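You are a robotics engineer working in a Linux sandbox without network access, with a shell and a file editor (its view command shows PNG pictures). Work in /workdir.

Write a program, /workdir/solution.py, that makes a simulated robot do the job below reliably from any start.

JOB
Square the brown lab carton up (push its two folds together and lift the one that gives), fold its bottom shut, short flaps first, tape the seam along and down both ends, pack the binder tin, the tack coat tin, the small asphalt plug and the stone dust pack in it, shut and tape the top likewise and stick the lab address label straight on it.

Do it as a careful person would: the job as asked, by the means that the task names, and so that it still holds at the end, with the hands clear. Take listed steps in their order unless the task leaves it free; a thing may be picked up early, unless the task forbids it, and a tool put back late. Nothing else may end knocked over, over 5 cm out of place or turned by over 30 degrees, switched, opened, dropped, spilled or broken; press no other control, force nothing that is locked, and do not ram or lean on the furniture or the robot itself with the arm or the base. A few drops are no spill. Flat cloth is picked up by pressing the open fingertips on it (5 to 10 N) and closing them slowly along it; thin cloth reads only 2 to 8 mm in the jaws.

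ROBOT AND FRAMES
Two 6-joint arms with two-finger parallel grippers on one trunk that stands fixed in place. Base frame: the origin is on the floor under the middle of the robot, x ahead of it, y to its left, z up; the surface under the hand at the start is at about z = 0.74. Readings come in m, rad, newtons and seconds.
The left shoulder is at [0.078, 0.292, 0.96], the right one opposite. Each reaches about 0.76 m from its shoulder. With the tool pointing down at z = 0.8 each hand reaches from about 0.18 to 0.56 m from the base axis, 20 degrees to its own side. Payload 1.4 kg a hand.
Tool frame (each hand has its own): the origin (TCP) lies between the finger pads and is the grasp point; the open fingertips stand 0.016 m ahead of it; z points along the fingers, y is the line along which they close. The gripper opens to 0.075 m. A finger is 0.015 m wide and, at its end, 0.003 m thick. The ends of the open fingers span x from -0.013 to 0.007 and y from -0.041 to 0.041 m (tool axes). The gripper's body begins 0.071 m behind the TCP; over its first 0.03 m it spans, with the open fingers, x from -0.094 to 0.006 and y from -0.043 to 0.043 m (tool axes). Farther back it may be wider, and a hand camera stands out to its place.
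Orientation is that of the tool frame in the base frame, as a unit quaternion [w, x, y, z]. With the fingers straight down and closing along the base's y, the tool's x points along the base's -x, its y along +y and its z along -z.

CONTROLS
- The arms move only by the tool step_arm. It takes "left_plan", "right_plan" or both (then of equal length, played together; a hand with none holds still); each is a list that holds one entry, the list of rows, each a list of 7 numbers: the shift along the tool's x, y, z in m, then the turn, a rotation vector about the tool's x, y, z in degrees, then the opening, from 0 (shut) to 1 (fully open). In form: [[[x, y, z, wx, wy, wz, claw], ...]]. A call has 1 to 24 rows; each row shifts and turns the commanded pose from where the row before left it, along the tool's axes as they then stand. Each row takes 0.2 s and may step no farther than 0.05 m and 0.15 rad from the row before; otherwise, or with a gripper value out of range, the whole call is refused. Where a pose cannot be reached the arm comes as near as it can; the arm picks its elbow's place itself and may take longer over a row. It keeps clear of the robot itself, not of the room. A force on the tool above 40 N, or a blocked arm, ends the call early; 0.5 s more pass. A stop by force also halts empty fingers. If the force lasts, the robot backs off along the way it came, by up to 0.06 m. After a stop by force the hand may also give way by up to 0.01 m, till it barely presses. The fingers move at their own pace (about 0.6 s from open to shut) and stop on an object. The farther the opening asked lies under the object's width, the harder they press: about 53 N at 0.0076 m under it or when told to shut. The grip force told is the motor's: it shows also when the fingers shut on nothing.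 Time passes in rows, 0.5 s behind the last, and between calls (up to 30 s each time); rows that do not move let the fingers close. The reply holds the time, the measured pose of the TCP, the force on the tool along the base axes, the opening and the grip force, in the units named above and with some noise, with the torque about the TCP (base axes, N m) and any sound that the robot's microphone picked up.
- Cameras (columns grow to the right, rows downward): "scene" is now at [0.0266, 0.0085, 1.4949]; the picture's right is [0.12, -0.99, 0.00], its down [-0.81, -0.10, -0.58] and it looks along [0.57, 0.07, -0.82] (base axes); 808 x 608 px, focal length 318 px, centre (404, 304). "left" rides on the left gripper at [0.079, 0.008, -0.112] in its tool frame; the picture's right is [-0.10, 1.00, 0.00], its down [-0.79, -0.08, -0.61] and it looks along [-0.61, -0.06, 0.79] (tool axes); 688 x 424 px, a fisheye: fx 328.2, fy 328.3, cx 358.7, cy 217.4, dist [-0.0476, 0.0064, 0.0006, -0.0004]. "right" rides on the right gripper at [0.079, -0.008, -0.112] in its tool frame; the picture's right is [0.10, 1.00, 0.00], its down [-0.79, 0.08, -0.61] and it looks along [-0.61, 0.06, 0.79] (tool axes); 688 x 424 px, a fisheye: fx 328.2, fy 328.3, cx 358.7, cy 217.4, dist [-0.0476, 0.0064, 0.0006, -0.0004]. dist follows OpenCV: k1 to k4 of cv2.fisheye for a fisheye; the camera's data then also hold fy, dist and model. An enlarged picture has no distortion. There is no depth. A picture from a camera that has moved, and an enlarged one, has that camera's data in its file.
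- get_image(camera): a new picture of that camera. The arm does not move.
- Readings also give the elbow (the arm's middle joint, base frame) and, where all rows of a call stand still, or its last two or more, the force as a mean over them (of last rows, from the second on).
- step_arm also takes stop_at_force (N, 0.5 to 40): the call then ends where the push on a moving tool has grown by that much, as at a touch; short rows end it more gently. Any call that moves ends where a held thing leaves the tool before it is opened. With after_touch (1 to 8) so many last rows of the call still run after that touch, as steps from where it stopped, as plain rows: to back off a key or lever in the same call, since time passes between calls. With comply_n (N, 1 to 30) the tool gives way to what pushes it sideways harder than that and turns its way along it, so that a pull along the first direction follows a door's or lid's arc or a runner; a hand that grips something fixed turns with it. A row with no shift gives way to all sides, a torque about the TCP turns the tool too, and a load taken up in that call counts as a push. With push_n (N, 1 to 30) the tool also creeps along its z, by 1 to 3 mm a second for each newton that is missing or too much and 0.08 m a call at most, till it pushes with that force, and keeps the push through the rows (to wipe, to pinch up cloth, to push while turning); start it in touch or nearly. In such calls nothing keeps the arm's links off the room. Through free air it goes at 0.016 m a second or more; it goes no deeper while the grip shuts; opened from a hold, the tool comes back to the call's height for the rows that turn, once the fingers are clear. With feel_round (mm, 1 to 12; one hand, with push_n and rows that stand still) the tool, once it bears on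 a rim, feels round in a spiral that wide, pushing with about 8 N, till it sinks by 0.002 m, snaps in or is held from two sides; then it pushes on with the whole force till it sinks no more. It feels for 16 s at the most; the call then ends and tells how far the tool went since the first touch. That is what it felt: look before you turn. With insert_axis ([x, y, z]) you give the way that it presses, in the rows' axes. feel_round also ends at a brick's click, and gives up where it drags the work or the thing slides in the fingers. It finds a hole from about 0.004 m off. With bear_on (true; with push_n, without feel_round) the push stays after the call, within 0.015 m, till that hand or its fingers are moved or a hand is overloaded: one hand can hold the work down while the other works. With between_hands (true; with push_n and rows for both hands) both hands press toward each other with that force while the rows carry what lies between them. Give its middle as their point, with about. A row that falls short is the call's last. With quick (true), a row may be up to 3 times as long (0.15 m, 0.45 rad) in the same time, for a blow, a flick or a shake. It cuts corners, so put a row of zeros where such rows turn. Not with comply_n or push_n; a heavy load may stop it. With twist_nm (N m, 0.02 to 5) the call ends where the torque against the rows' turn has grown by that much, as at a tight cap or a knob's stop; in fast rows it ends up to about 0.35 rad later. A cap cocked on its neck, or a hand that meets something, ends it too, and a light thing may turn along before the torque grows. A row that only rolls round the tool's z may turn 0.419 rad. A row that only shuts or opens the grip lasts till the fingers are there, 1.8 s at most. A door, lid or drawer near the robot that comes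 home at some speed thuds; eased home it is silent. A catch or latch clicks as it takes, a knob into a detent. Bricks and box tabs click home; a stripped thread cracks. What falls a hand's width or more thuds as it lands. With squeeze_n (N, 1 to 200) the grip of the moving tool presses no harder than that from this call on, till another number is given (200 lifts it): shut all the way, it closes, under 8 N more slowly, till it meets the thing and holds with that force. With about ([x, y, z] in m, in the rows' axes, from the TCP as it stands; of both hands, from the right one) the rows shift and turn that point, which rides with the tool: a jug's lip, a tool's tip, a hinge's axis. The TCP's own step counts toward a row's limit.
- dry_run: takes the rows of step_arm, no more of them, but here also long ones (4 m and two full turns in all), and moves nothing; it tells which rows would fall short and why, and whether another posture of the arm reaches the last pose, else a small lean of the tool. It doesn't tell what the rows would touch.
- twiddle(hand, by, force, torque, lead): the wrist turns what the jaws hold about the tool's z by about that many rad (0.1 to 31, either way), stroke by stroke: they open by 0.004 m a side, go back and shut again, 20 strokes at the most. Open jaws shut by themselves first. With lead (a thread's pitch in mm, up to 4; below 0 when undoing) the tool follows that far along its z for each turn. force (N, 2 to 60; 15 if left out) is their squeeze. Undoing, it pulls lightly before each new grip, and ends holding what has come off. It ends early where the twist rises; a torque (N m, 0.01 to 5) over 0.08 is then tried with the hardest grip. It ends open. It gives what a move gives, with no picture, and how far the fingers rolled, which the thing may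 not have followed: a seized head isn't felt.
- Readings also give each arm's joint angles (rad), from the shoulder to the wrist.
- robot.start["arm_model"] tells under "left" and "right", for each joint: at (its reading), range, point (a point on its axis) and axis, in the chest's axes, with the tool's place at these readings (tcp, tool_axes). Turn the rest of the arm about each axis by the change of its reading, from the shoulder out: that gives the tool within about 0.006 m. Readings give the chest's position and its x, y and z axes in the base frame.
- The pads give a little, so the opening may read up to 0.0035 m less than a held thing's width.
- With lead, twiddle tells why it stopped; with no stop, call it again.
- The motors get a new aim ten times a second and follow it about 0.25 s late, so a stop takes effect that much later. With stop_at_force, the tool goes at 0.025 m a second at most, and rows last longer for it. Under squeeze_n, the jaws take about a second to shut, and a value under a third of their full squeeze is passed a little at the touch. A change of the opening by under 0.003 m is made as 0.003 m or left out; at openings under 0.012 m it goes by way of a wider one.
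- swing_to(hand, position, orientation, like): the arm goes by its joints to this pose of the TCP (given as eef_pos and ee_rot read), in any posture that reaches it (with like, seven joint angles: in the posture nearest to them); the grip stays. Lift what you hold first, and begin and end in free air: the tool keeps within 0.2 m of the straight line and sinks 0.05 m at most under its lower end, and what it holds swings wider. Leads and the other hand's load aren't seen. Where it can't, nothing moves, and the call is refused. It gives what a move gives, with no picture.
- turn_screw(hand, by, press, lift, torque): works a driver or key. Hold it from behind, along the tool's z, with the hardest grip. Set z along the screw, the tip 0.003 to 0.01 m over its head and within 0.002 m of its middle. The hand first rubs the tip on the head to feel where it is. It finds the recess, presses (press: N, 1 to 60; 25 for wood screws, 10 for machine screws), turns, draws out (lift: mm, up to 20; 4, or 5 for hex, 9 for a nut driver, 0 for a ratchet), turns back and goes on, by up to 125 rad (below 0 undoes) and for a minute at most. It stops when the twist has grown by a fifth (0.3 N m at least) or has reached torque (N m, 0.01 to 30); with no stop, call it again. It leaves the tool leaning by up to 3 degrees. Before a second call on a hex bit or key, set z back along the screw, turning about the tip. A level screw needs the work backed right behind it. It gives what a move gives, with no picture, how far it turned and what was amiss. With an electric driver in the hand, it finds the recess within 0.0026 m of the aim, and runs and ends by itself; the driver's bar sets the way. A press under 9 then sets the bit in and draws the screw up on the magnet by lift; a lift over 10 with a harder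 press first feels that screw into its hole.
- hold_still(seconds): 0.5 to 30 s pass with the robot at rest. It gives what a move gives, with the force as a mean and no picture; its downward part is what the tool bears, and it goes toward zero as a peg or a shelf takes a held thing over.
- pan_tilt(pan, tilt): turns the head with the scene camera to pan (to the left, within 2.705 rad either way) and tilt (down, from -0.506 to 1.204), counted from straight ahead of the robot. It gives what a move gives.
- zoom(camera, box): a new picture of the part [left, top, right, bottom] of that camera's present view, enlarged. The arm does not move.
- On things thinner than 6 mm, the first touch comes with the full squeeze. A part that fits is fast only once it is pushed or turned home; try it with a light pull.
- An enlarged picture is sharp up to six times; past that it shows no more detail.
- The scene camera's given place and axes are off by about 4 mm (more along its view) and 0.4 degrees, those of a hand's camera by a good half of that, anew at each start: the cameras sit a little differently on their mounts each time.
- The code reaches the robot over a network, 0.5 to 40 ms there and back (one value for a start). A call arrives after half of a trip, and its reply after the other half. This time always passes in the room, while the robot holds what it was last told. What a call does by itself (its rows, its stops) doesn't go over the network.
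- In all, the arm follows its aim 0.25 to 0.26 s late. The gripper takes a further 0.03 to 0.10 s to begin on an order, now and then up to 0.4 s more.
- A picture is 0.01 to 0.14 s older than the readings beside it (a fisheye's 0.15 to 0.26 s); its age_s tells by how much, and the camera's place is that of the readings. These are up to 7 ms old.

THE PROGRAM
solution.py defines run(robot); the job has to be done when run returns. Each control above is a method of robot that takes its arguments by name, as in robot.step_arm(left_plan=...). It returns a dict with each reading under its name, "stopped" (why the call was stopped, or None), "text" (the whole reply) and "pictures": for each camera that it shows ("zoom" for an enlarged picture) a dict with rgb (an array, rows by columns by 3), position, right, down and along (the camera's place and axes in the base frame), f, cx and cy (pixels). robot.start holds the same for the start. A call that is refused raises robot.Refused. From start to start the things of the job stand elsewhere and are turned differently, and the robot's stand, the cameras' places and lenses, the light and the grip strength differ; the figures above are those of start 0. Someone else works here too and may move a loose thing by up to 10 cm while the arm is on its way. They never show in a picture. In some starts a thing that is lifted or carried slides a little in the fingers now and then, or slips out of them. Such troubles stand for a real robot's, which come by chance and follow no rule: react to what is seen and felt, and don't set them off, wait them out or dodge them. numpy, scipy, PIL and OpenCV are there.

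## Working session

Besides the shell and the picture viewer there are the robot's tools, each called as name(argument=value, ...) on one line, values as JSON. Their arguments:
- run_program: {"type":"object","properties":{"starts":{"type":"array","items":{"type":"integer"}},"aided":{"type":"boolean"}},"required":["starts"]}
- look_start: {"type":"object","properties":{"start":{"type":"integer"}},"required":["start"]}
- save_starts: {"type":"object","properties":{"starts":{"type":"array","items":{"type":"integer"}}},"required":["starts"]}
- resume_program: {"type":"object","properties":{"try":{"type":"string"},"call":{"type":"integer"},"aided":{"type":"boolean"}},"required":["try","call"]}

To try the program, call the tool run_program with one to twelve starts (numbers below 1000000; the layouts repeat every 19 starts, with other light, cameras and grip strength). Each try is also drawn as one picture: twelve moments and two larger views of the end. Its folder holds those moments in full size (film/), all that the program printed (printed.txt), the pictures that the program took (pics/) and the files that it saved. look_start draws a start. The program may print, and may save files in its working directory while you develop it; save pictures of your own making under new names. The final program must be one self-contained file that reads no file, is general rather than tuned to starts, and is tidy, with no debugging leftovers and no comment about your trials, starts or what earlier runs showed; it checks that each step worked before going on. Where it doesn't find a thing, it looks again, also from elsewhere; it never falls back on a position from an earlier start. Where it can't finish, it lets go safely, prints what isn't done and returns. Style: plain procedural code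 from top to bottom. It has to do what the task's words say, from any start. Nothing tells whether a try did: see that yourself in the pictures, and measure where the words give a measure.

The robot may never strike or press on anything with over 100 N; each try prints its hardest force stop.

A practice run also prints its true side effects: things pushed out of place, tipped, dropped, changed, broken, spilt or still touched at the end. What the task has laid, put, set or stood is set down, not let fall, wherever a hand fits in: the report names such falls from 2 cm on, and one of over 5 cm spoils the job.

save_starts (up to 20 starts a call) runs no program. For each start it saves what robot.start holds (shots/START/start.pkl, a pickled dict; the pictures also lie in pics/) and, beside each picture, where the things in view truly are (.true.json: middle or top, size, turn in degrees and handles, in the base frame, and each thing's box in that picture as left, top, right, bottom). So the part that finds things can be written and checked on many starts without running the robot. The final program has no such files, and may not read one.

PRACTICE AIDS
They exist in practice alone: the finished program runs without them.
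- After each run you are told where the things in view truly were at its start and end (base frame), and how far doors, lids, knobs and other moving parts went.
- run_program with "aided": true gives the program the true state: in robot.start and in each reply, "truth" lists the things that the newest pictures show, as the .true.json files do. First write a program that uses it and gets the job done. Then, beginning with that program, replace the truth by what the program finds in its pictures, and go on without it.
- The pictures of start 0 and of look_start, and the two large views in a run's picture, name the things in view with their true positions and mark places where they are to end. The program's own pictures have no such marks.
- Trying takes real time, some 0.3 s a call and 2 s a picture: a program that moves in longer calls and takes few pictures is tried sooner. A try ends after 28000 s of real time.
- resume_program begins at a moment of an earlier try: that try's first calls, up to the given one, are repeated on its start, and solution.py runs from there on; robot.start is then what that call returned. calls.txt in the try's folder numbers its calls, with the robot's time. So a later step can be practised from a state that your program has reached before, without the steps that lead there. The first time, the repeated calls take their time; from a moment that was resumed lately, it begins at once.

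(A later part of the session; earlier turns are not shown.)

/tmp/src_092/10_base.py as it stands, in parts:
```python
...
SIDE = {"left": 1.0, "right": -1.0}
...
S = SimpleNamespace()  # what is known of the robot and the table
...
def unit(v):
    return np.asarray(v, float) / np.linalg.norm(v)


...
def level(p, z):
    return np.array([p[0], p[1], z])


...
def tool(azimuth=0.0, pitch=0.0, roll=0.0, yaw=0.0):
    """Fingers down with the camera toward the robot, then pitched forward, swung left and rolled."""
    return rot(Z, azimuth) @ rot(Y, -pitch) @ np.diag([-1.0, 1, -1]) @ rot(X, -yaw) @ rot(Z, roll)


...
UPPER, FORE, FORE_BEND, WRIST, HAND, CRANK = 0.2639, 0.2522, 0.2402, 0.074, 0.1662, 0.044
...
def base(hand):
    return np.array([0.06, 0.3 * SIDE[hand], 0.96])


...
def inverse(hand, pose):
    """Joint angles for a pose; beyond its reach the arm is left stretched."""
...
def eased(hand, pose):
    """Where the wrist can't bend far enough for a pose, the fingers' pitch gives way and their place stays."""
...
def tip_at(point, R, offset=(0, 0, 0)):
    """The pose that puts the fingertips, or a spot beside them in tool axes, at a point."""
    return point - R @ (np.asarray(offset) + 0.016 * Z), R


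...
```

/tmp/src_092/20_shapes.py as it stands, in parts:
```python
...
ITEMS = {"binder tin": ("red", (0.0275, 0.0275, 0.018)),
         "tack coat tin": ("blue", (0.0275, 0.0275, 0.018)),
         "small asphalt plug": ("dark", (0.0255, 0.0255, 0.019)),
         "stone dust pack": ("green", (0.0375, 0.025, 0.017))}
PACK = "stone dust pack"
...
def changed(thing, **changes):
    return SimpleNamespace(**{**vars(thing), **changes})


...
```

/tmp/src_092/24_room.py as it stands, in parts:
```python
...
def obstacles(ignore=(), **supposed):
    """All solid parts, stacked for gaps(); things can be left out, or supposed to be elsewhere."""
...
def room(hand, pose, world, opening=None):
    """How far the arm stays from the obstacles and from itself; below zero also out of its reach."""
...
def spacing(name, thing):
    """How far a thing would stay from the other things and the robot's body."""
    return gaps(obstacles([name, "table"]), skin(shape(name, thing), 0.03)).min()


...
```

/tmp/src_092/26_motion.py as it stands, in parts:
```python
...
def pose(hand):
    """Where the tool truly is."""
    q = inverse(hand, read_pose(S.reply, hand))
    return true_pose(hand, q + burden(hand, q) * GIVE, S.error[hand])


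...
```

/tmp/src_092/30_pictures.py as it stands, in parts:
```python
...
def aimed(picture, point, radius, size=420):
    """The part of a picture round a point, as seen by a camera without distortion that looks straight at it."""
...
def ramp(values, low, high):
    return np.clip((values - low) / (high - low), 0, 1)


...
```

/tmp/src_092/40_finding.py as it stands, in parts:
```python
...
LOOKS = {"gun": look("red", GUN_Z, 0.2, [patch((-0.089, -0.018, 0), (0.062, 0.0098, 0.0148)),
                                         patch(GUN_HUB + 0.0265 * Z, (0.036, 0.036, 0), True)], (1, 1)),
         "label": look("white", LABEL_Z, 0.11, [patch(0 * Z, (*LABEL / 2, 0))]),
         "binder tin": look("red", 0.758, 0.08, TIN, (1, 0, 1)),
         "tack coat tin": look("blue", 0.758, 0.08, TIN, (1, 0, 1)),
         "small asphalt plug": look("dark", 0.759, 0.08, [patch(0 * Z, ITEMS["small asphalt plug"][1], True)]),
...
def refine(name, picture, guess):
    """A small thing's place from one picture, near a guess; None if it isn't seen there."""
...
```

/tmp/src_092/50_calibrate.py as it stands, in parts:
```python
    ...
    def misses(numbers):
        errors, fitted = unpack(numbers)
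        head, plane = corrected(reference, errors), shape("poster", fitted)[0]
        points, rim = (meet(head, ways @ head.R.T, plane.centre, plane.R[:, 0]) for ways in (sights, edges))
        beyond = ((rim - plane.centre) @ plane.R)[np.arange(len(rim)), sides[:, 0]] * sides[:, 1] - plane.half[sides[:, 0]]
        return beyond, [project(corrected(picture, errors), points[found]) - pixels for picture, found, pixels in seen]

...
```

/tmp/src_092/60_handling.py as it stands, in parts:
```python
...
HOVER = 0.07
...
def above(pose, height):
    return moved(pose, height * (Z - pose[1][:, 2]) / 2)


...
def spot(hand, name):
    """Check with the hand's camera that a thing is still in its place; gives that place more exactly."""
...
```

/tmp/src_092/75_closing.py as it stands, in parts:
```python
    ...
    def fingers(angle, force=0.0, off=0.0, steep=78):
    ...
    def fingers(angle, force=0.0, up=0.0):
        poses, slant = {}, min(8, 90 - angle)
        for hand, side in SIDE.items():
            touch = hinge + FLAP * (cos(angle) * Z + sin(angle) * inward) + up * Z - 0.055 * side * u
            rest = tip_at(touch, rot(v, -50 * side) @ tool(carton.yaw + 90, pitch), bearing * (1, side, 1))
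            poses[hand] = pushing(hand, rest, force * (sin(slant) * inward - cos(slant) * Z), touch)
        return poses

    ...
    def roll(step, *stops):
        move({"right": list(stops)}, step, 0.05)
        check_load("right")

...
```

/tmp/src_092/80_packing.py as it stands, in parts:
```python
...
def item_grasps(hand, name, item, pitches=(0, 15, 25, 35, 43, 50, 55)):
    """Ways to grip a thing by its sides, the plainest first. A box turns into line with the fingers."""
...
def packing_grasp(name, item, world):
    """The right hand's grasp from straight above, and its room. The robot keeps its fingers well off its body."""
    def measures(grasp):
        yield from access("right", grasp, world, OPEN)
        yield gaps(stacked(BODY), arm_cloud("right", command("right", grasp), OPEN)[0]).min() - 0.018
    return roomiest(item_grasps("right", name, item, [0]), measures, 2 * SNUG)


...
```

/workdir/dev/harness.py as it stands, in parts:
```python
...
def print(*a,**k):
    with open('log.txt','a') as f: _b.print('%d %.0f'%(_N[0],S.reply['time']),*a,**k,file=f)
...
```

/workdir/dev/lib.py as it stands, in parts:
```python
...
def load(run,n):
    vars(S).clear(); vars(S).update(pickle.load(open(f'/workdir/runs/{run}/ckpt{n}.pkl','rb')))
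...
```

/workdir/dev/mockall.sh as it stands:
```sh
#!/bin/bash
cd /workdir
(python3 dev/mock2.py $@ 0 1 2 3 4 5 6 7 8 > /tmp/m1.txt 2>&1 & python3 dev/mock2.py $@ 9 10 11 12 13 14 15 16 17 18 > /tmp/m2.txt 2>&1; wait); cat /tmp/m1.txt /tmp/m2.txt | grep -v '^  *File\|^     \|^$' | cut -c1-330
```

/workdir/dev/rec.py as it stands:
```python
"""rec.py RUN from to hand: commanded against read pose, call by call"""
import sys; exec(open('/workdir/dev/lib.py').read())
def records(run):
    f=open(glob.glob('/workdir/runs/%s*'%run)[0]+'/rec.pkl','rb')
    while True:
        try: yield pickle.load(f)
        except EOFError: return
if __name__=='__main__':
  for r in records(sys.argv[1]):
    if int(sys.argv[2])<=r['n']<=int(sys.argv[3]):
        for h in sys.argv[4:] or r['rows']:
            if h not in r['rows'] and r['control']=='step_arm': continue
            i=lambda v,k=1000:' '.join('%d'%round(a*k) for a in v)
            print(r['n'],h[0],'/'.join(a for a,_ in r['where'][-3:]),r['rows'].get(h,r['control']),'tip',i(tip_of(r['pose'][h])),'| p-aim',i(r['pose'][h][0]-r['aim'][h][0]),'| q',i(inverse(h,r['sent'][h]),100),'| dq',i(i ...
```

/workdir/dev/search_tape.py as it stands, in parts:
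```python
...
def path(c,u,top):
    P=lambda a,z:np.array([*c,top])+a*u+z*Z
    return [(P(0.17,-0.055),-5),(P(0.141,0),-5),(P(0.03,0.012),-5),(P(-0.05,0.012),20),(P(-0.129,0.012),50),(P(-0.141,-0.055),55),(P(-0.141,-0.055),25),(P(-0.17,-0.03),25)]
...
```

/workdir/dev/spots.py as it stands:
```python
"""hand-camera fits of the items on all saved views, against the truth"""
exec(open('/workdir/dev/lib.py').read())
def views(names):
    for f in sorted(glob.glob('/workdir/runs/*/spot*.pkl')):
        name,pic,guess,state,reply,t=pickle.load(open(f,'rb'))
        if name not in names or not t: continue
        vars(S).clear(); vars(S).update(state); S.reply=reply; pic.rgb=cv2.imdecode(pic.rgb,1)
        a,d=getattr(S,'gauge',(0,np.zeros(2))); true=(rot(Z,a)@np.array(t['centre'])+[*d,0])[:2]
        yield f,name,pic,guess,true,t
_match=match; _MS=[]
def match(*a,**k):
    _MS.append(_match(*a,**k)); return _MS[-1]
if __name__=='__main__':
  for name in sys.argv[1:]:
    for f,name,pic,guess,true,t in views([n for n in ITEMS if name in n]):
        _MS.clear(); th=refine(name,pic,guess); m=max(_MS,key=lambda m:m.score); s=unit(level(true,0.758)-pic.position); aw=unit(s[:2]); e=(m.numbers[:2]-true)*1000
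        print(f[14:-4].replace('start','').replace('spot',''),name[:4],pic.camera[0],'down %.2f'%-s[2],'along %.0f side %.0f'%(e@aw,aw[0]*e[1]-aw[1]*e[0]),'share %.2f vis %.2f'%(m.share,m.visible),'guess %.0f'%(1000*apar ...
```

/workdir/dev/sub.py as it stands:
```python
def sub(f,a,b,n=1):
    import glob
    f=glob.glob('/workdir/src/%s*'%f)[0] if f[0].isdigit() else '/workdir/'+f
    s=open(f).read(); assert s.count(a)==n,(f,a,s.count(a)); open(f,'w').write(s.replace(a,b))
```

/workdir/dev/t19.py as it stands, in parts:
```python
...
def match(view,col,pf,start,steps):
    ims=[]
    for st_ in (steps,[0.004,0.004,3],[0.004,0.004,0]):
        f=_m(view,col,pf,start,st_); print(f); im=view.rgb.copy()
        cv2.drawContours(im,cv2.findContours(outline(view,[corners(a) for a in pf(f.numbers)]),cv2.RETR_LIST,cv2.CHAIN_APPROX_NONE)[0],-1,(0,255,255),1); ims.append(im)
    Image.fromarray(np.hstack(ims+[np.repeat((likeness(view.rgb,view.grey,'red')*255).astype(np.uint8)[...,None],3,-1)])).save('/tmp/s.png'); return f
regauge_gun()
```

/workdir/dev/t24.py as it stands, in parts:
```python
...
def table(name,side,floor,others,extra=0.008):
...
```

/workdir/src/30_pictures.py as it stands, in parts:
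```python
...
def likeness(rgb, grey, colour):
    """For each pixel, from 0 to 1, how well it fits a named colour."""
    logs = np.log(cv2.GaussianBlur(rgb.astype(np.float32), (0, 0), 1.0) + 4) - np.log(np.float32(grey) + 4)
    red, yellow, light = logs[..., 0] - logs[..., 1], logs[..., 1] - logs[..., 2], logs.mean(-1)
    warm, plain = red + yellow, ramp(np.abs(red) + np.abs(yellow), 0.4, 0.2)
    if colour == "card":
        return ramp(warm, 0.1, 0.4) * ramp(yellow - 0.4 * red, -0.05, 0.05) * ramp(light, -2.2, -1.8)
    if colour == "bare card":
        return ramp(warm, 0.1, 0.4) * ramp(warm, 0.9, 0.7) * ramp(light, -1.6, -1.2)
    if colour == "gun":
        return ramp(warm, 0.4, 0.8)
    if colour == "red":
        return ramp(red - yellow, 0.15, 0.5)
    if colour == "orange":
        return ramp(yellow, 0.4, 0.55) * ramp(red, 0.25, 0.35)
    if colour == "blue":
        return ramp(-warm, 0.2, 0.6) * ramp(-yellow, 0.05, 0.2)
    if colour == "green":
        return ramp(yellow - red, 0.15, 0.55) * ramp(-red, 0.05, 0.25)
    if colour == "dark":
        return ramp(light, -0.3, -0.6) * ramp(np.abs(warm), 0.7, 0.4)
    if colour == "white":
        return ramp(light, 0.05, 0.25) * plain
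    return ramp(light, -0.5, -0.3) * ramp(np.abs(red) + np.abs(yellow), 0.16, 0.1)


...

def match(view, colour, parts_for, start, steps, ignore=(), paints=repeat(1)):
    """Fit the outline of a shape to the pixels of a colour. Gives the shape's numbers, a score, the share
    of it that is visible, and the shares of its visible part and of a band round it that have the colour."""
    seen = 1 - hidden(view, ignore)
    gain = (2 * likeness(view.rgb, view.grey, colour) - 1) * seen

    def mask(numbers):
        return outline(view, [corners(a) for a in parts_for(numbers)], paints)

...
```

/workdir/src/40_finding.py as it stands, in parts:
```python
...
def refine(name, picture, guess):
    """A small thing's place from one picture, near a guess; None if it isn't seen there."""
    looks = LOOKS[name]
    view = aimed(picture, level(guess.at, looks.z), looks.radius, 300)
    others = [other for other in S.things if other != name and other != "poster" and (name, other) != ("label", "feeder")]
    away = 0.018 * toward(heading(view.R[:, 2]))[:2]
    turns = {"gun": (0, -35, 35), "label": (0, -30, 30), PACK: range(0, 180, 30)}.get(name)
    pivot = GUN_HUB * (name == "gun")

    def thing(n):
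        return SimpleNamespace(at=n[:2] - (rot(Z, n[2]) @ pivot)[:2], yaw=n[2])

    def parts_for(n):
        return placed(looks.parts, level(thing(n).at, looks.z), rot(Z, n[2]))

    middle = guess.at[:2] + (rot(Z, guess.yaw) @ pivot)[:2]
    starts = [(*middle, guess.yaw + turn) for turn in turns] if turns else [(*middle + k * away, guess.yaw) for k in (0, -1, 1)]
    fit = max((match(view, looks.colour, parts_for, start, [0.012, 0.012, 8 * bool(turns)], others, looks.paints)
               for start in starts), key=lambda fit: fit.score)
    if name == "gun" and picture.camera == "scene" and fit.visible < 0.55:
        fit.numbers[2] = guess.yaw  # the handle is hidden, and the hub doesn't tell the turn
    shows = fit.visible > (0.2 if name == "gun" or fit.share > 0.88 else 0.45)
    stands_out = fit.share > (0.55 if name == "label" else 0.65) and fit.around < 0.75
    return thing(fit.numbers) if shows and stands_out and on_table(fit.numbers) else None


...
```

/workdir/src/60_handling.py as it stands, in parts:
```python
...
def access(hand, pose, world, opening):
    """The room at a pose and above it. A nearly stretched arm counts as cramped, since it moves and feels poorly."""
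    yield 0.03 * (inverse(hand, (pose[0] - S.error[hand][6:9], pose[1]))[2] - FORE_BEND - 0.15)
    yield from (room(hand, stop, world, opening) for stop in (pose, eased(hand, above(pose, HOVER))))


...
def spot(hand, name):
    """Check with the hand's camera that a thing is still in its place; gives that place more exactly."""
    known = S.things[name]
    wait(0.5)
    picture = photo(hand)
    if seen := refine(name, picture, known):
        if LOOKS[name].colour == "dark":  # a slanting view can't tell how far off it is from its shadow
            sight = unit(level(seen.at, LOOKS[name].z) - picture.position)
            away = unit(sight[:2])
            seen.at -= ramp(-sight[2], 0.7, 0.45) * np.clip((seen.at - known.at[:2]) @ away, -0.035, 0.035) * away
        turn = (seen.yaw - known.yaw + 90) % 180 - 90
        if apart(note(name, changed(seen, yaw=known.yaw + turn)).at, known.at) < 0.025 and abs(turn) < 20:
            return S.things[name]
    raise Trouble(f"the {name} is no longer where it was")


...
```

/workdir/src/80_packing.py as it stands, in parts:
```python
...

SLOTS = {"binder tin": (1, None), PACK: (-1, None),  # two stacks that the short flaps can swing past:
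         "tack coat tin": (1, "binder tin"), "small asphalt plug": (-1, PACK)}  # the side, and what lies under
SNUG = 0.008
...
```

```bash
cd /workdir; python3 dev/spots.py tin pack > /tmp/o.txt; wc -l /tmp/o.txt; awk '{ if (sqrt($7*$7+$9*$9)>6.5 || $11<0.75 || $13<0.7 || $5<0.55) print }' /tmp/o.txt
```

```text
107 /tmp/o.txt
091_175/410 bind l down 0.54 along -1 side -1 share 0.87 vis 1.00 guess 2 
091_175/512 tack r down 0.52 along -4 side 2 share 0.88 vis 1.00 guess 2 
091_176/452 bind l down 0.39 along -7 side 0 share 0.79 vis 1.00 guess 1 
091_177/467 tack r down 0.39 along -7 side 1 share 0.83 vis 1.00 guess 2 
091_177/491 tack r down 0.54 along -3 side 1 share 0.90 vis 1.00 guess 2 
091_180/333 bind l down 0.47 along -0 side 1 share 0.87 vis 1.00 guess 1 
091_180/439 tack r down 0.53 along -2 side -2 share 0.91 vis 1.00 guess 0 
091_181/462 tack r down 0.81 along 346 side 178 share 0.50 vis 0.00 guess 79 NONE
091_182/460 tack r down 0.46 along -4 side -1 share 0.85 vis 1.00 guess 2 
091_186/363 bind r down 0.92 along -7 side 4 share 0.94 vis 1.00 guess 2 
091_186/465 tack r down 0.55 along -7 side -3 share 0.84 vis 1.00 guess 1 
091_186/491 tack r down 0.92 along -1 side -10 share 0.91 vis 1.00 guess 2 
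093_194/614 tack r down 0.53 along -5 side -0 share 0.89 vis 1.00 guess 2 
093_196/549 tack r down 0.38 along -8 side -0 share 0.83 vis 1.00 guess 2 
090_167/497 ston r down 0.97 along 66 side 3 share 0.27 vis 0.82 guess 53 NONE
091_177/397 ston l down 0.81 along -1 side 3 share 0.83 vis 0.54 guess 1 
091_177/417 ston l down 0.81 along -2 side 3 share 0.84 vis 0.59 guess 1 
091_177/438 ston r down 0.92 along -4 side -2 share 0.72 vis 1.00 guess 2 
091_182/401 ston l down 0.51 along -2 side -1 share 0.86 vis 1.00 guess 3 
091_186/409 ston l down 0.51 along -2 side 1 share 0.84 vis 1.00 guess 2 
091_186/434 ston r down 0.92 along -5 side 5 share 0.73 vis 1.00 guess 3 
093_191/444 ston l down 0.93 along 8 side 11 share 0.85 vis 0.93 guess 2 
093_191/473 ston l down 0.43 along 52 side 40 share 0.95 vis 1.00 guess 2 
093_194/550 ston l down 0.38 along 3 side 2 share 0.90 vis 0.96 guess 2 
093_196/455 ston l down 0.81 along -6 side 1 share 0.80 vis 0.43 guess 1 NONE
093_196/464 ston l down 0.82 along -6 side 1 share 0.80 vis 0.44 guess 1 NONE
093_196/473 ston l down 0.82 along -6 side 0 share 0.80 vis 0.46 guess 1 
```

```bash
cd /workdir; cat > /tmp/v.py <<'E'
import sys; sys.argv=['x']; exec(open('/workdir/dev/spots.py').read().replace("__name__=='__main__'","0"))
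tiles=[]
for f,name,pic,guess,true,t in views(['small asphalt plug']):
    if not any(k in f for k in('175/spot584','194/spot706','186/spot543','187/spot531','194/spot678','186/spot522','176/spot592','180/spot513')): continue
    v=aimed(pic,level(guess.at,0.759),0.08,300)
    L=np.log(cv2.GaussianBlur(v.rgb.astype(np.float32),(0,0),1.0).mean(-1)+4)-np.log(v.grey.mean()+4)
    tex=cv2.GaussianBlur(np.abs(L-cv2.GaussianBlur(L,(0,0),3)),(0,0),2.5)
    a=cv2.applyColorMap(np.uint8(np.clip(-L/1.6,0,1)*255),cv2.COLORMAP_JET); b=cv2.applyColorMap(np.uint8(np.clip(tex/0.1,0,1)*255),cv2.COLORMAP_JET)
    tiles.append(cv2.resize(np.vstack([v.rgb[...,::-1].astype(np.uint8),a,b]),None,fx=0.7,fy=0.7))
cv2.imwrite('/tmp/s.png',np.hstack(tiles))
E
python3 /tmp/v.py
```

```text
(no output)
```

View /tmp/s.png

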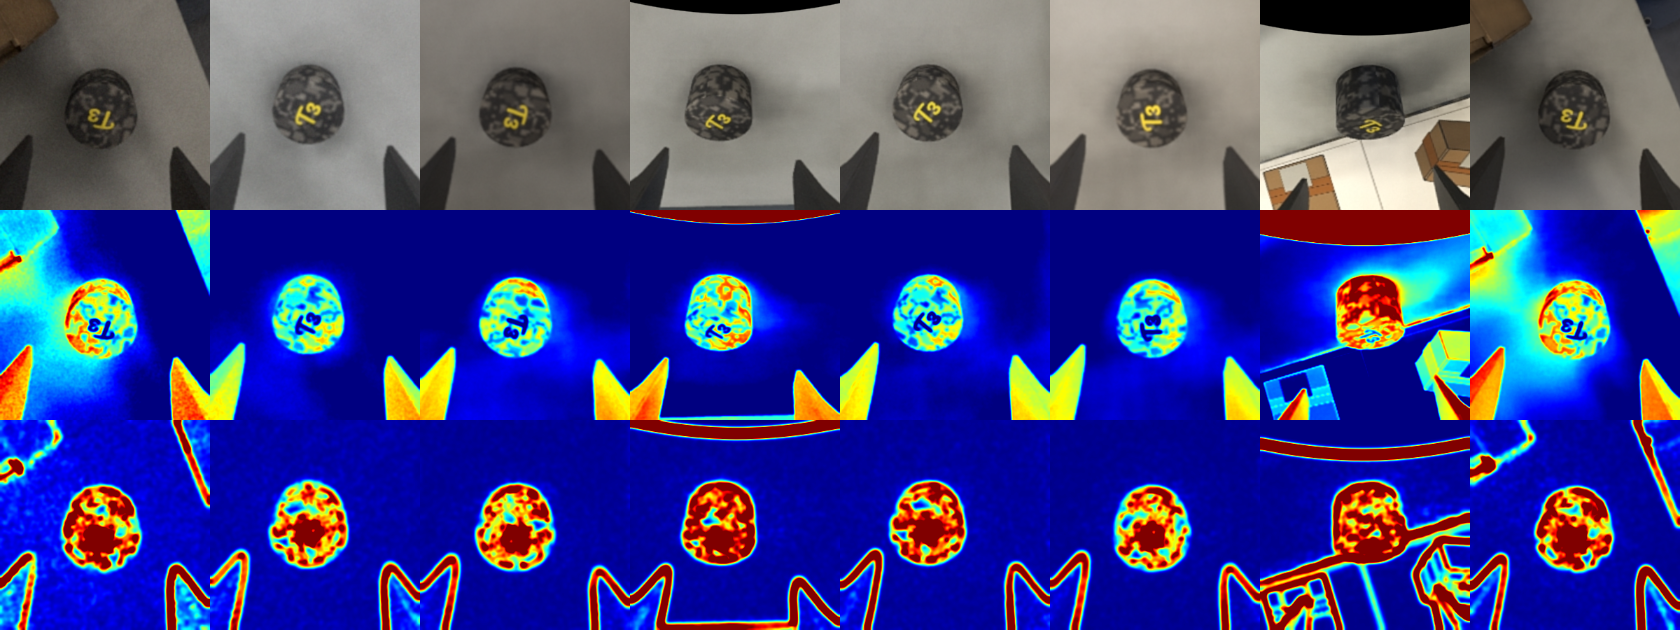

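```bash
cd /workdir; cat > /tmp/v.py <<'E'
import sys; sys.argv=['x']; exec(open('/workdir/dev/spots.py').read().replace("__name__=='__main__'","0"))
_lk=likeness; V=[0]
def likeness(rgb,grey,colour):
    if colour!='dark' or V[0]==0: return _lk(rgb,grey,colour)
    logs = np.log(cv2.GaussianBlur(rgb.astype(np.float32), (0, 0), 1.0) + 4) - np.log(np.float32(grey) + 4); light=logs.mean(-1)
    grain=cv2.GaussianBlur(np.abs(light-cv2.GaussianBlur(light,(0,0),3)),(0,0),2.5)
    if V[0]==1: return ramp(grain,0.025,0.06)
    if V[0]==2: return ramp(grain,0.02,0.05)*ramp(light,0,-0.3)
    if V[0]==3: return ramp(grain,0.02,0.06)*ramp(light,0.1,-0.2)
    if V[0]==4: return ramp(grain,0.015,0.04)*ramp(light,-0.1,-0.4)
for f,name,pic,guess,true,t in views(['small asphalt plug']):
    s=unit(level(true,0.758)-pic.position); aw=unit(s[:2]); o=''
    for V[0] in range(5):
        _MS.clear(); th=refine(name,pic,guess); m=max(_MS,key=lambda m:m.score); e=(m.numbers[:2]-true)*1000
        o+=' | %3.0f %3.0f %.2f %.2f'%(e@aw,aw[0]*e[1]-aw[1]*e[0],m.share,m.around)
    print(f[14:-4].replace('start','').replace('spot',''),'%.2f'%-s[2],o)
E
python3 /tmp/v.py
```

```text
091_173/144 0.81  |  -2   3 0.92 0.27 |  -3   2 0.94 0.15 |  -3   2 0.97 0.16 |  -3   2 0.95 0.16 |  -3   3 0.98 0.15
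091_173/521 0.92  |  -1   3 0.89 0.17 |  -1   1 0.92 0.10 |  -2   1 0.95 0.13 |  -1   1 0.93 0.12 |  -2   2 0.95 0.14
091_173/546 0.92  |   0  -1 0.85 0.17 |  -3  -0 0.94 0.19 |  -1  -1 0.93 0.19 |  -2  -1 0.92 0.19 |  -1  -2 0.93 0.18
091_175/562 0.54  |  -9   3 0.94 0.34 |  -3   1 0.98 0.24 |  -4   1 0.99 0.15 |  -4   1 0.98 0.17 |  -5   1 0.99 0.14
091_175/584 0.92  |   4 -27 0.90 0.71 |  -0  -5 0.94 0.16 |   1  -5 0.94 0.18 |  -0  -5 0.94 0.18 |   2  -5 0.94 0.18
091_175/598 0.92  |   4 -13 0.88 0.61 |   0  -4 0.94 0.16 |   1  -5 0.94 0.18 |   0  -4 0.93 0.17 |   2  -5 0.94 0.17
091_176/124 0.81  |   0  -0 0.87 0.10 |  -2  -0 0.92 0.23 |  -1  -0 0.95 0.21 |  -2  -0 0.92 0.22 |  -1  -1 0.95 0.18
091_176/592 0.92  |   1  -1 0.78 0.00 |   1   1 0.90 0.11 |   1  -0 0.91 0.10 |   1   0 0.90 0.11 |   1  -0 0.91 0.06
091_177/544 0.54  |  -7   3 0.93 0.27 |  -3   1 0.98 0.24 |  -4   2 0.98 0.13 |  -4   1 0.98 0.15 |  -5   2 0.98 0.14
091_177/569 0.93  |   5   1 0.83 0.35 |   2   2 0.91 0.18 |   4   1 0.90 0.18 |   3   2 0.89 0.18 |   4   1 0.91 0.18
091_180/492 0.53  |  -4  -2 0.89 0.07 |  -5  -2 0.95 0.12 |  -6  -2 0.97 0.07 |  -6  -2 0.95 0.09 |  -6  -2 0.96 0.05
091_180/513 0.93  |   2  -5 0.79 0.01 |  -0  -6 0.93 0.16 |   2  -5 0.92 0.13 |   1  -6 0.91 0.16 |   2  -5 0.92 0.09
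091_181/120 0.82  |  -2  -1 0.85 0.02 |  -4  -2 0.96 0.09 |  -3  -2 0.97 0.11 |  -4  -2 0.96 0.10 |  -3  -1 0.96 0.10
091_181/533 0.92  |   1   1 0.85 0.07 |   1  -1 0.96 0.14 |   1   1 0.95 0.08 |   1   0 0.94 0.11 |   1   1 0.94 0.05
091_182/515 0.54  |  -2  -2 0.88 0.06 |  -6  -2 0.98 0.09 |  -7  -1 0.96 0.05 |  -6  -2 0.97 0.07 |  -7  -1 0.94 0.04
091_182/537 0.92  |   1  -0 0.81 0.10 |  -0  -1 0.94 0.12 |   1  -1 0.93 0.12 |   1  -1 0.93 0.13 |   1  -1 0.92 0.11
091_183/547 0.81  |  -0   2 0.88 0.10 |  -2   0 0.97 0.25 |  -2   2 0.97 0.22 |  -2   1 0.97 0.23 |  -1   2 0.97 0.19
091_183/569 0.92  |   1  -2 0.88 0.21 |  -1  -1 0.94 0.14 |  -0  -2 0.94 0.15 |  -1  -1 0.93 0.15 |   1  -3 0.94 0.15
091_184/501 0.92  |   1   2 0.89 0.08 |   1   0 0.95 0.16 |  -0   1 0.96 0.17 |   1   0 0.95 0.17 |   1   2 0.96 0.15
091_184/526 0.92  |   2  -2 0.91 0.31 |   0  -1 0.93 0.17 |   0  -1 0.95 0.19 |   0  -1 0.94 0.19 |   0  -2 0.95 0.20
091_186/522 0.72  |   1  -8 0.79 0.02 |  -2  -8 0.97 0.05 |  -3  -8 0.93 0.04 |  -2  -8 0.96 0.05 |  -3  -7 0.90 0.02
091_186/543 0.92  |  -3  -8 0.72 0.01 |  -3  -9 0.94 0.08 |  -3  -9 0.90 0.05 |  -3  -9 0.92 0.06 |  -3  -9 0.87 0.02
091_187/507 0.54  |  -3  -2 0.88 0.03 |  -4  -1 0.95 0.12 |  -6  -1 0.96 0.07 |  -5  -0 0.95 0.10 |  -6  -1 0.95 0.06
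091_187/531 0.93  |   1   0 0.75 0.01 |   1  -0 0.89 0.10 |   1  -0 0.89 0.08 |   1  -0 0.88 0.10 |   1  -0 0.89 0.05
091_189/517 0.80  |  -3  -2 0.83 0.03 |  -4  -2 0.96 0.11 |  -4  -2 0.95 0.09 |  -4  -2 0.95 0.11 |  -4  -2 0.93 0.07
091_189/539 0.91  |  -3  -1 0.81 0.03 |  -3  -2 0.94 0.13 |  -3  -1 0.93 0.10 |  -4  -2 0.93 0.13 |  -3  -1 0.92 0.07
093_194/678 0.54  |  -9   5 0.94 0.32 |  -3   2 0.98 0.24 |  -4   2 0.99 0.13 |  -4   2 0.98 0.16 |  -5   3 0.99 0.12
093_194/706 0.92  |   6 -24 0.91 0.73 |   1  -2 0.94 0.14 |   2  -3 0.94 0.16 |   1  -2 0.94 0.15 |   3  -3 0.94 0.16
093_194/736 0.92  |   8 -25 0.90 0.73 |   2  -2 0.94 0.13 |   2  -2 0.94 0.15 |   2  -2 0.93 0.14 |   3  -2 0.94 0.15
093_194/766 0.92  |   7 -24 0.90 0.72 |   0  -1 0.94 0.13 |   1  -1 0.94 0.14 |   1  -1 0.93 0.14 |   1  -2 0.94 0.15
093_194/794 0.92  |   5 -11 0.88 0.60 |   1  -2 0.94 0.13 |   2  -2 0.93 0.14 |   1  -2 0.93 0.14 |   2  -3 0.93 0.14
093_196/614 0.54  | -11   4 0.92 0.28 |  -7   1 0.98 0.23 |  -8   2 0.97 0.13 |  -8   1 0.97 0.15 |  -9   2 0.97 0.13
093_196/643 0.92  |   2   3 0.88 0.39 |  -0   4 0.93 0.21 |   1   4 0.93 0.22 |  -0   4 0.93 0.22 |   2   3 0.93 0.21
```

```bash
cd /workdir; python3 - <<'E'
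import sys; sys.path.insert(0,'dev')
from sub import sub
sub('30','''    if colour == "white":
''','''    if colour == "speckled":
        grain = cv2.GaussianBlur(np.abs(light - cv2.GaussianBlur(light, (0, 0), 3)), (0, 0), 2.5)
        return ramp(grain, 0.02, 0.05) * ramp(light, 0, -0.3)
    if colour == "white":
''')
sub('40','''    looks = LOOKS[name]
    view = aimed(picture, level(guess.at, looks.z), looks.radius, 300)
''','''    looks = LOOKS[name]
    colour = "speckled" if looks.colour == "dark" and picture.camera != "scene" else looks.colour  # a hand casts dark shadows
    view = aimed(picture, level(guess.at, looks.z), looks.radius, 300)
''')
sub('40','match(view, looks.colour, parts_for, start','match(view, colour, parts_for, start')
sub('40','''(0.2 if name == "gun" or fit.share > 0.88 else 0.45)''','''(0.2 if name == "gun" or fit.share > (0.76 if name == PACK else 0.88) else 0.45)''')
sub('60','''        if LOOKS[name].colour == "dark":  # a slanting view can't tell how far off it is from its shadow
            sight = unit(level(seen.at, LOOKS[name].z) - picture.position)
            away = unit(sight[:2])
            seen.at -= ramp(-sight[2], 0.7, 0.45) * np.clip((seen.at - known.at[:2]) @ away, -0.035, 0.035) * away
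''','''        sight = unit(level(seen.at, LOOKS[name].z) - picture.position)
        away, slant = unit(sight[:2]), ramp(-sight[2], 0.7, 0.45)  # a slanting view tells distance poorly
        seen.at -= slant * np.clip((seen.at - known.at[:2]) @ away, -0.035, 0.035) * away
''')
sub('60','''    yield 0.03 * (inverse(hand, (pose[0] - S.error[hand][6:9], pose[1]))[2] - FORE_BEND - 0.15)
    yield from (room(hand, stop, world, opening) for stop in (pose, eased(hand, above(pose, HOVER))))
''','''    stops = pose, eased(hand, above(pose, HOVER))
    yield from (0.03 * (inverse(hand, (p - S.error[hand][6:9], R))[2] - FORE_BEND - 0.33) for p, R in stops)
    yield from (room(hand, stop, world, opening) for stop in stops)
''')
E
grep -n "spot(" src/*.py; cat src/70_turning.py; python3 -c "
import pickle; print({k:tuple(round(float(x),2) for x in v) for k,v in pickle.load(open('dev/tables.pkl','rb')).items()})"
```

```text
src/60_handling.py:30:def spot(hand, name):
src/60_handling.py:61:    known, seen = S.things[name], spot(hand, name)
src/80_packing.py:64:    start = finger(spot(hand, name).at, *style)
src/85_label.py:55:    label = note("label", spot("left", "label"))
# ---------------------------------------------------------------- carrying and turning the carton

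TIP_EDGE = 0.007 * X  # the fingertips' edge on the camera's side
CLASP_FORCE = 11


def quartered(carton):
    """The carton after a quarter turn that takes its near side up."""
    if carton.stance != "lying":
        return changed(carton, stance="lying", upper=carton.lower, lower=carton.upper)
    return changed(carton, stance="upright" if carton.lower == SHUT else "on flaps")


def clasp(hand, hold, stop, out=0.0, force=0.0):
    """Open fingertips on an end wall at a stop of the carton's flight. They hold only if they lean less than 45."""
    (swing, lean, roll), (point, yaw, done) = hold, stop
    inward = SIDE[hand] * toward(yaw)
    R = leaning(inward, sin(swing - done) * toward(yaw + 90) - cos(swing - done) * Z, lean) @ rot(Z, roll)
    touch = point - inward * (LONG / 2 + BOARD + out)
    return pushing(hand, tip_at(touch, R, cos(roll) * TIP_EDGE), force * inward, touch)


def flight(carton, target, turn, offset):
    """The carton's way just over the table: the point that the hands hold, the yaw and the turn so far."""
    centre, u, v = frame(carton)
    held = centre + offset[0] * v + offset[1] * Z
    profile = (np.vstack([corners(a) for a in shape("carton", carton)]) - held) @ np.column_stack([v, Z])
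    end = carton_centre(target) + (offset[0] * cos(turn) + offset[1] * sin(turn)) * toward(target.yaw + 90)
    stops = []
    for share in np.linspace(0, 1, 19 if turn else 5):
        depth = (profile @ [sin(turn * share), -cos(turn * share)]).max()
        stops.append((level(held + (end - held) * share, TABLE + depth),
                      carton.yaw + (target.yaw - carton.yaw) * share, turn * share))
    return stops


def carry_carton(targets, turn=0):
    """Between both hands to the first of some places that has room, with a quarter turn if asked."""
    carton, others, here = S.things["carton"], obstacles(["carton"]), obstacles()
    rise = (0.025 if turn else 0.012) * Z
    holds = list(product((58, 50, 66, 42) if turn else (0, 15, -15, 30, -30, 45, -45), (35, 30, 38), (0, 180)))
    if not turn:
        offsets = [(0, 0)] if carton.stance == "on flaps" else [(0, 0.025), (0, 0.037)]
    elif carton.stance == "lying":
        offsets = [(-0.022 * (carton.lower == SHUT), up) for up in (0.03, 0.04, 0.015)]
    else:
        offsets = [(0, 0), (-0.02, 0)]

    def best_hold(hand, target, offset):
        stops, there = flight(carton, target, turn, offset), obstacles(carton=target)

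        def measures(hold):
            for stop, world in ((stops[0], here), (stops[-1], there)):
                yield room(hand, clasp(hand, hold, stop, 0.02), world, OPEN)
                yield room(hand, clasp(hand, hold, stop), others, OPEN)
                yield 0.4 * freedom(hand, clasp(hand, hold, stop, 0, CLASP_FORCE)) + 0.004
            yield from (room(hand, moved(clasp(hand, hold, stop), rise), others, OPEN) for stop in stops[1::4])
        return roomiest(holds, measures, 0.01)

    def measures(option):
        yield spacing("carton", option[0]) - 0.005
        yield from (best_hold(hand, *option)[1] for hand in SIDE)

    target, offset = choose(product(targets, offsets), measures, "carry the carton", 0.007)
    stops, chosen = flight(carton, target, turn, offset), {hand: best_hold(hand, target, offset)[0] for hand in SIDE}

    def hands(stop, up=0.0, out=0.0, force=0.0):
        return {hand: moved(clasp(hand, hold, stop, out, force), up * rise) for hand, hold in chosen.items()}

    def check():
        if abs(np.linalg.norm(tip("left") - tip("right")) - LONG - 0.012) > 0.022:
            raise Trouble("the carton is not between the hands")

    travel(hands(stops[0], out=0.03), OPEN)
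    move(together(hands(stops[0], out=0.01), hands(stops[0]), hands(stops[0], force=CLASP_FORCE)), 0.008)
    check()
    move(together(*(hands(stop, 1, force=CLASP_FORCE) for stop in stops)), 0.012)
    move(together(hands(stops[-1], force=CLASP_FORCE)), 0.005)
    note("carton", target)
    check()
    move(together(hands(stops[-1], force=5), hands(stops[-1]), hands(stops[-1], out=0.03)), 0.008)
    return target


def places(carton, x, y, spread=0.02):
    """Places for the carton round a wanted one, the nearest first."""
    steps = sorted(product((0, -1, 1, -2), (0, -1, 1, -2, 2)), key=lambda step: np.hypot(*step))
    return [changed(carton, at=np.array([x, y]) + spread * np.array(step), yaw=-90.0, fold=90.0) for step in steps
            if x + spread * step[0] > S.table[0] + 0.095]


def work_places(carton):
    return places(carton, max(0.39, S.table[0] + 0.125), -0.12)


def taping_places(carton):
    return places(carton, 0.41, -0.15)


def turning_places(carton):
    return work_places(carton)[:1] + [changed(place, yaw=yaw) for y, yaw in ((-0.08, -90.0), (-0.12, -102.0))
                                      for place in places(carton, max(0.37, S.table[0] + 0.125), y)[:9]]


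def bring_carton(targets, tolerance=0.025):
    """See to it that the carton stands square to the robot at one of some places."""
    tried = []
    for _ in range(3):
        survey()
        carton = see_carton()
        wanted = choose(targets(carton), lambda place: [spacing("carton", place)], "put the carton", 0.017)
        if any(apart(carton.at, place.at) < tolerance and abs(carton.yaw - place.yaw) < 200 * tolerance for place in (wanted, *tried)):
            return carton
        tried.append(carry_carton([place for place in targets(carton) if apart(place.at, wanted.at) < tolerance]))
    raise Trouble("the carton does not stay where it is put")


def turn_carton(stance):
    for _ in range(4):
        survey()
        guesses = [S.things["carton"]]
        for _ in range(3):
            guesses.append(quartered(guesses[-1]))
        carton = see_carton(*guesses)
        if carton.stance == stance:
            return
        carry_carton(turning_places(quartered(carton)), 90)
    raise Trouble("the carton does not stand")


{0: (0.28, 0.04), 1: (0.25, 0.0), 2: (0.13, 0.1), 3: (0.13, -0.02), 4: (0.23, 0.0), 5: (0.13, 0.0), 6: (0.27, 0.06), 7: (0.23, -0.06), 8: (0.12, -0.06), 9: (0.27, 0.05), 10: (0.15, 0.1), 11: (0.24, 0.1), 12: (0.13, 0.07), 13: (0.12, 0.07), 14: (0.18, -0.06), 15: (0.18, 0.05), 16: (0.24, 0.05), 17: (0.17, -0.05), 18: (0.12, -0.05)}
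```

```bash
cd /workdir; python3 - <<'E'
import sys; sys.path.insert(0,'dev')
from sub import sub
sub('60','''        sight = unit(level(seen.at, LOOKS[name].z) - picture.position)
        away, slant = unit(sight[:2]), ramp(-sight[2], 0.7, 0.45)  # a slanting view tells distance poorly
        seen.at -= slant * np.clip((seen.at - known.at[:2]) @ away, -0.035, 0.035) * away
''','''        if name in ITEMS:  # a slanting view tells their distance poorly
            sight = unit(level(seen.at, LOOKS[name].z) - picture.position)
            away = unit(sight[:2])
            seen.at -= ramp(-sight[2], 0.7, 0.45) * np.clip((seen.at - known.at[:2]) @ away, -0.035, 0.035) * away
''')
E
cat > /tmp/h.py <<'E'
exec(open('/workdir/dev/lib.py').read())
load('093_start196',17)
for k in list(S.things):
    if k not in('carton',): S.things.pop(k)
S.error={h:np.zeros(15) for h in SIDE}
for front in (0.28,0.25,0.13):
  for cy in (-0.12,-0.15,-0.18):
    S.things['carton']=changed(S.things['carton'],at=np.array([max(0.39,front+0.125),cy]),yaw=-90.0); world=obstacles(['table']); o=''
    for name,yaws in (('binder tin',[0]),(PACK,[0,20,40,60,90,130,160])):
      for margin in (0.06,0.04):
        best=max(((packing_grasp(name,SimpleNamespace(at=np.array([x,y]),yaw=yaw),world)[1],x,y,yaw) for x in np.arange(max(front+margin,0.24),0.35,0.02)[:3] for y in np.arange(cy+0.16,0.15,0.015) for yaw in yaws if spacing(name,SimpleNamespace(at=np.array([x,y]),yaw=yaw))>0.033))
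        o+=' | %s m%.2f %.0f at %.2f %.3f y%d'%(name[:4],margin,best[0]*1000,*best[1:])
    print(front,cy,o)
# reach
for d in (0.6,0.63,0.66,0.68,0.70,0.72,0.74,0.76):
    it=SimpleNamespace(at=base('right')[:2]+[d,0],yaw=0); o=''
    for g in list(item_grasps('right','binder tin',it))[2:7]: o+=' %.2f'%(inverse('right',g)[2]-FORE_BEND)
    o+=' | drag'
    for p in (32,42,50): o+=' %.2f'%(inverse('right',tip_at(level(it.at,0.776)-0.015*X,tool(0,p,90)))[2]-FORE_BEND)
    print(d,o)
E
time python3 /tmp/h.py
```

```text
0.28 -0.12  | bind m0.06 11 at 0.34 0.100 y0 | bind m0.04 14 at 0.32 0.100 y0 | ston m0.06 15 at 0.34 0.100 y160 | ston m0.04 17 at 0.32 0.100 y160
0.28 -0.15  | bind m0.06 15 at 0.34 0.085 y0 | bind m0.04 18 at 0.32 0.085 y0 | ston m0.06 21 at 0.34 0.070 y160 | ston m0.04 23 at 0.32 0.070 y160
0.28 -0.18  | bind m0.06 21 at 0.34 0.055 y0 | bind m0.04 21 at 0.34 0.055 y0 | ston m0.06 24 at 0.34 0.055 y160 | ston m0.04 26 at 0.32 0.055 y160
0.25 -0.12  | bind m0.06 16 at 0.31 0.100 y0 | bind m0.04 16 at 0.31 0.100 y0 | ston m0.06 18 at 0.31 0.100 y160 | ston m0.04 21 at 0.29 0.100 y0
0.25 -0.15  | bind m0.06 19 at 0.31 0.085 y0 | bind m0.04 20 at 0.29 0.070 y0 | ston m0.06 23 at 0.31 0.070 y160 | ston m0.04 23 at 0.31 0.070 y160
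0.25 -0.18  | bind m0.06 21 at 0.31 0.025 y0 | bind m0.04 23 at 0.29 0.025 y0 | ston m0.06 27 at 0.31 0.055 y160 | ston m0.04 27 at 0.31 0.055 y160
0.13 -0.12  | bind m0.06 20 at 0.26 0.055 y0 | bind m0.04 20 at 0.26 0.055 y0 | ston m0.06 20 at 0.26 0.130 y130 | ston m0.04 20 at 0.26 0.130 y130
0.13 -0.15  | bind m0.06 23 at 0.26 0.025 y0 | bind m0.04 23 at 0.26 0.025 y0 | ston m0.06 24 at 0.26 0.040 y60 | ston m0.04 24 at 0.26 0.040 y60
0.13 -0.18  | bind m0.06 26 at 0.26 0.025 y0 | bind m0.04 26 at 0.26 0.025 y0 | ston m0.06 27 at 0.26 0.025 y60 | ston m0.04 27 at 0.26 0.025 y60
0.6  0.00 0.74 1.01 1.20 1.31 | drag 1.15 1.39 1.53
0.63  0.00 0.27 0.73 0.97 1.10 | drag 0.92 1.20 1.36
0.66  0.00 0.00 0.26 0.69 0.86 | drag 0.61 0.98 1.16
0.68  0.00 0.00 0.00 0.40 0.64 | drag 0.25 0.80 1.02
0.7  0.00 0.00 0.00 0.00 0.32 | drag 0.00 0.57 0.84
0.72  0.00 0.00 0.00 0.00 0.00 | drag 0.00 0.11 0.63
0.74  0.00 0.00 0.00 0.00 0.00 | drag 0.00 0.00 0.29
0.76  0.00 0.00 0.00 0.00 0.00 | drag 0.00 0.00 0.00
real	0m10.063s
user	0m10.181s
sys	0m0.052s
```

```bash
cd /workdir; cat > /tmp/st.py <<'E'
import sys; sys.argv=['x']; exec(open('/workdir/dev/rec.py').read().replace("__name__=='__main__'","0"))
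import collections; D=collections.defaultdict(list)
for run in sorted(glob.glob('/workdir/runs/091_start*')):
    last=None; k=0
    for r in records(run.split('/')[-1]):
        w=[a for a,_ in r['where']]
        if 'settle' in w and r['control']=='step_arm':
            for h in r['rows']: D[(w[w.index('settle')-1],min(k,1))].append(np.linalg.norm(r['aim'][h][0]-last['aim'][h][0])*1000)
            k+=1
        else: k=0
        last=r
for k,v in sorted(D.items()): print(k,len(v),np.percentile(v,[50,90,99,100]).round(1))
E
python3 /tmp/st.py; grep -n "settle(" src/*.py
```

```text
('break_folds', 0) 23 [2.7 3.3 3.9 4. ]
('break_folds', 1) 15 [1.8 2.6 3.8 3.9]
('lay_label', 0) 12 [3.7 4.5 6.1 6.3]
('lay_label', 1) 13 [2.2 3.7 3.8 3.8]
('lower', 0) 105 [4.3 6.4 8.  8.1]
('lower', 1) 15 [3.  3.7 5.6 5.9]
('pack', 0) 96 [3.6 4.6 5.4 5.5]
('pack', 1) 13 [2.9 3.8 4.1 4.1]
('take', 0) 219 [ 3.2  4.6  6.3 10.2]
('take', 1) 150 [2.5 4.6 7.6 8.5]
('take_label', 0) 9 [1.9 2.3 2.4 2.4]
src/26_motion.py:113:def settle(goals, tolerance=0.0012):
src/60_handling.py:65:    settle({hand: above(grasp, 0.04)}, 0.002)
src/60_handling.py:67:    settle({hand: grasp})
src/60_handling.py:86:    settle({hand: moved(goal, 0.012 * Z)}, 0.002)
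src/65_squaring.py:65:    settle(outside)
src/80_packing.py:66:    settle({hand: moved(start, 0.012 * Z)}, 0.002)
src/80_packing.py:155:        settle({"right": stop}, 0.002)
src/85_label.py:58:    settle({"left": moved(ready, 0.006 * Z)})
src/85_label.py:90:    settle({"left": hand(56, 0.012)})
```

```bash
cd /workdir; python3 - <<'E'
import sys; sys.path.insert(0,'dev')
from sub import sub
sub('26','for way, _ in misses.values()) > 0.03:','for way, _ in misses.values()) > 0.018:')
sub('80','product((20, 32, 42), (90, -90, 110, -110))','product((32, 42, 50, 20), (90, -90, 110, -110))')
sub('80','(0, 30, -30, 60, -60)) if spot[0] > S.table[0] + 0.06),','(0, 30, -30, 60, -60))),')
sub('80','spots = product(np.arange(0.24, 0.53, 0.03), np.r_[-0.5:-0.33:0.04, 0.06:0.2:0.02])','spots = product(np.arange(max(0.24, S.table[0] + 0.05), 0.53, 0.03), np.r_[-0.5:-0.33:0.04, 0.055:0.2:0.015])')
sub('80','''    """Ways to grip a thing by its sides, the plainest first. A box turns into line with the fingers."""''','''    """Ways to grip a thing by its sides, the plainest first unless it keeps failing. A box turns into line with the fingers."""''')
sub('80','for off, pitch in product(offs, pitches):','for off, pitch in product(np.roll(offs, -(S.failures // 2)), pitches):')
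sub('90','''    """Try a step until it works, six times at most."""
    for _ in range(6):
''','''    """Try a step until it works, eight times at most."""
    for S.failures in range(8):
''')
E
grep -n "S.failures" src/*; dev/mockall.sh -q
```

```text
src/80_packing.py:17:    for off, pitch in product(np.roll(offs, -(S.failures // 2)), pitches):
src/90_run.py:15:    for S.failures in range(8):
    return roomiest([(hand, grasp) for hand in hands for grasp in item_grasps(hand, name, item)],
    for off, pitch in product(np.roll(offs, -(S.failures // 2)), pitches):
AttributeError: 'types.SimpleNamespace' object has no attribute 'failures'
== 0: t=94 calls=55 pics=28 cpu=1.6 
    return roomiest([(hand, grasp) for hand in hands for grasp in item_grasps(hand, name, item)],
    for off, pitch in product(np.roll(offs, -(S.failures // 2)), pitches):
AttributeError: 'types.SimpleNamespace' object has no attribute 'failures'
== 1: t=94 calls=55 pics=28 cpu=1.6 
    return roomiest([(hand, grasp) for hand in hands for grasp in item_grasps(hand, name, item)],
    for off, pitch in product(np.roll(offs, -(S.failures // 2)), pitches):
AttributeError: 'types.SimpleNamespace' object has no attribute 'failures'
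== 2: t=95 calls=56 pics=28 cpu=1.5 
    return roomiest([(hand, grasp) for hand in hands for grasp in item_grasps(hand, name, item)],
    for off, pitch in product(np.roll(offs, -(S.failures // 2)), pitches):
AttributeError: 'types.SimpleNamespace' object has no attribute 'failures'
== 3: t=95 calls=55 pics=28 cpu=1.6 
    return roomiest([(hand, grasp) for hand in hands for grasp in item_grasps(hand, name, item)],
    for off, pitch in product(np.roll(offs, -(S.failures // 2)), pitches):
AttributeError: 'types.SimpleNamespace' object has no attribute 'failures'
== 4: t=100 calls=57 pics=28 cpu=1.6 
    return roomiest([(hand, grasp) for hand in hands for grasp in item_grasps(hand, name, item)],
    for off, pitch in product(np.roll(offs, -(S.failures // 2)), pitches):
AttributeError: 'types.SimpleNamespace' object has no attribute 'failures'
== 5: t=98 calls=57 pics=28 cpu=1.7 
    return roomiest([(hand, grasp) for hand in hands for grasp in item_grasps(hand, name, item)],
    for off, pitch in product(np.roll(offs, -(S.failures // 2)), pitches):
AttributeError: 'types.SimpleNamespace' object has no attribute 'failures'
== 6: t=100 calls=57 pics=28 cpu=1.4 
    return roomiest([(hand, grasp) for hand in hands for grasp in item_grasps(hand, name, item)],
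    for off, pitch in product(np.roll(offs, -(S.failures // 2)), pitches):
AttributeError: 'types.SimpleNamespace' object has no attribute 'failures'
== 7: t=98 calls=56 pics=28 cpu=1.8 
    return roomiest([(hand, grasp) for hand in hands for grasp in item_grasps(hand, name, item)],
    for off, pitch in product(np.roll(offs, -(S.failures // 2)), pitches):
AttributeError: 'types.SimpleNamespace' object has no attribute 'failures'
== 8: t=96 calls=55 pics=28 cpu=1.7 
    return roomiest([(hand, grasp) for hand in hands for grasp in item_grasps(hand, name, item)],
    for off, pitch in product(np.roll(offs, -(S.failures // 2)), pitches):
AttributeError: 'types.SimpleNamespace' object has no attribute 'failures'
== 9: t=96 calls=56 pics=28 cpu=1.6 
    return roomiest([(hand, grasp) for hand in hands for grasp in item_grasps(hand, name, item)],
    for off, pitch in product(np.roll(offs, -(S.failures // 2)), pitches):
AttributeError: 'types.SimpleNamespace' object has no attribute 'failures'
== 10: t=104 calls=57 pics=28 cpu=1.7 
    return roomiest([(hand, grasp) for hand in hands for grasp in item_grasps(hand, name, item)],
    for off, pitch in product(np.roll(offs, -(S.failures // 2)), pitches):
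AttributeError: 'types.SimpleNamespace' object has no attribute 'failures'
== 11: t=98 calls=56 pics=28 cpu=1.5 
    return roomiest([(hand, grasp) for hand in hands for grasp in item_grasps(hand, name, item)],
    for off, pitch in product(np.roll(offs, -(S.failures // 2)), pitches):
AttributeError: 'types.SimpleNamespace' object has no attribute 'failures'
== 12: t=95 calls=56 pics=28 cpu=1.6 
    return roomiest([(hand, grasp) for hand in hands for grasp in item_grasps(hand, name, item)],
    for off, pitch in product(np.roll(offs, -(S.failures // 2)), pitches):
AttributeError: 'types.SimpleNamespace' object has no attribute 'failures'
== 13: t=99 calls=57 pics=28 cpu=1.6 
    return roomiest([(hand, grasp) for hand in hands for grasp in item_grasps(hand, name, item)],
    for off, pitch in product(np.roll(offs, -(S.failures // 2)), pitches):
AttributeError: 'types.SimpleNamespace' object has no attribute 'failures'
== 14: t=97 calls=56 pics=28 cpu=1.7 
    return roomiest([(hand, grasp) for hand in hands for grasp in item_grasps(hand, name, item)],
    for off, pitch in product(np.roll(offs, -(S.failures // 2)), pitches):
AttributeError: 'types.SimpleNamespace' object has no attribute 'failures'
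== 15: t=96 calls=57 pics=28 cpu=1.5 
    return roomiest([(hand, grasp) for hand in hands for grasp in item_grasps(hand, name, item)],
    for off, pitch in product(np.roll(offs, -(S.failures // 2)), pitches):
AttributeError: 'types.SimpleNamespace' object has no attribute 'failures'
== 16: t=96 calls=56 pics=28 cpu=1.7 
    return roomiest([(hand, grasp) for hand in hands for grasp in item_grasps(hand, name, item)],
    for off, pitch in product(np.roll(offs, -(S.failures // 2)), pitches):
AttributeError: 'types.SimpleNamespace' object has no attribute 'failures'
== 17: t=94 calls=55 pics=28 cpu=1.8 
    return roomiest([(hand, grasp) for hand in hands for grasp in item_grasps(hand, name, item)],
    for off, pitch in product(np.roll(offs, -(S.failures // 2)), pitches):
AttributeError: 'types.SimpleNamespace' object has no attribute 'failures'
== 18: t=99 calls=56 pics=28 cpu=1.7 
```

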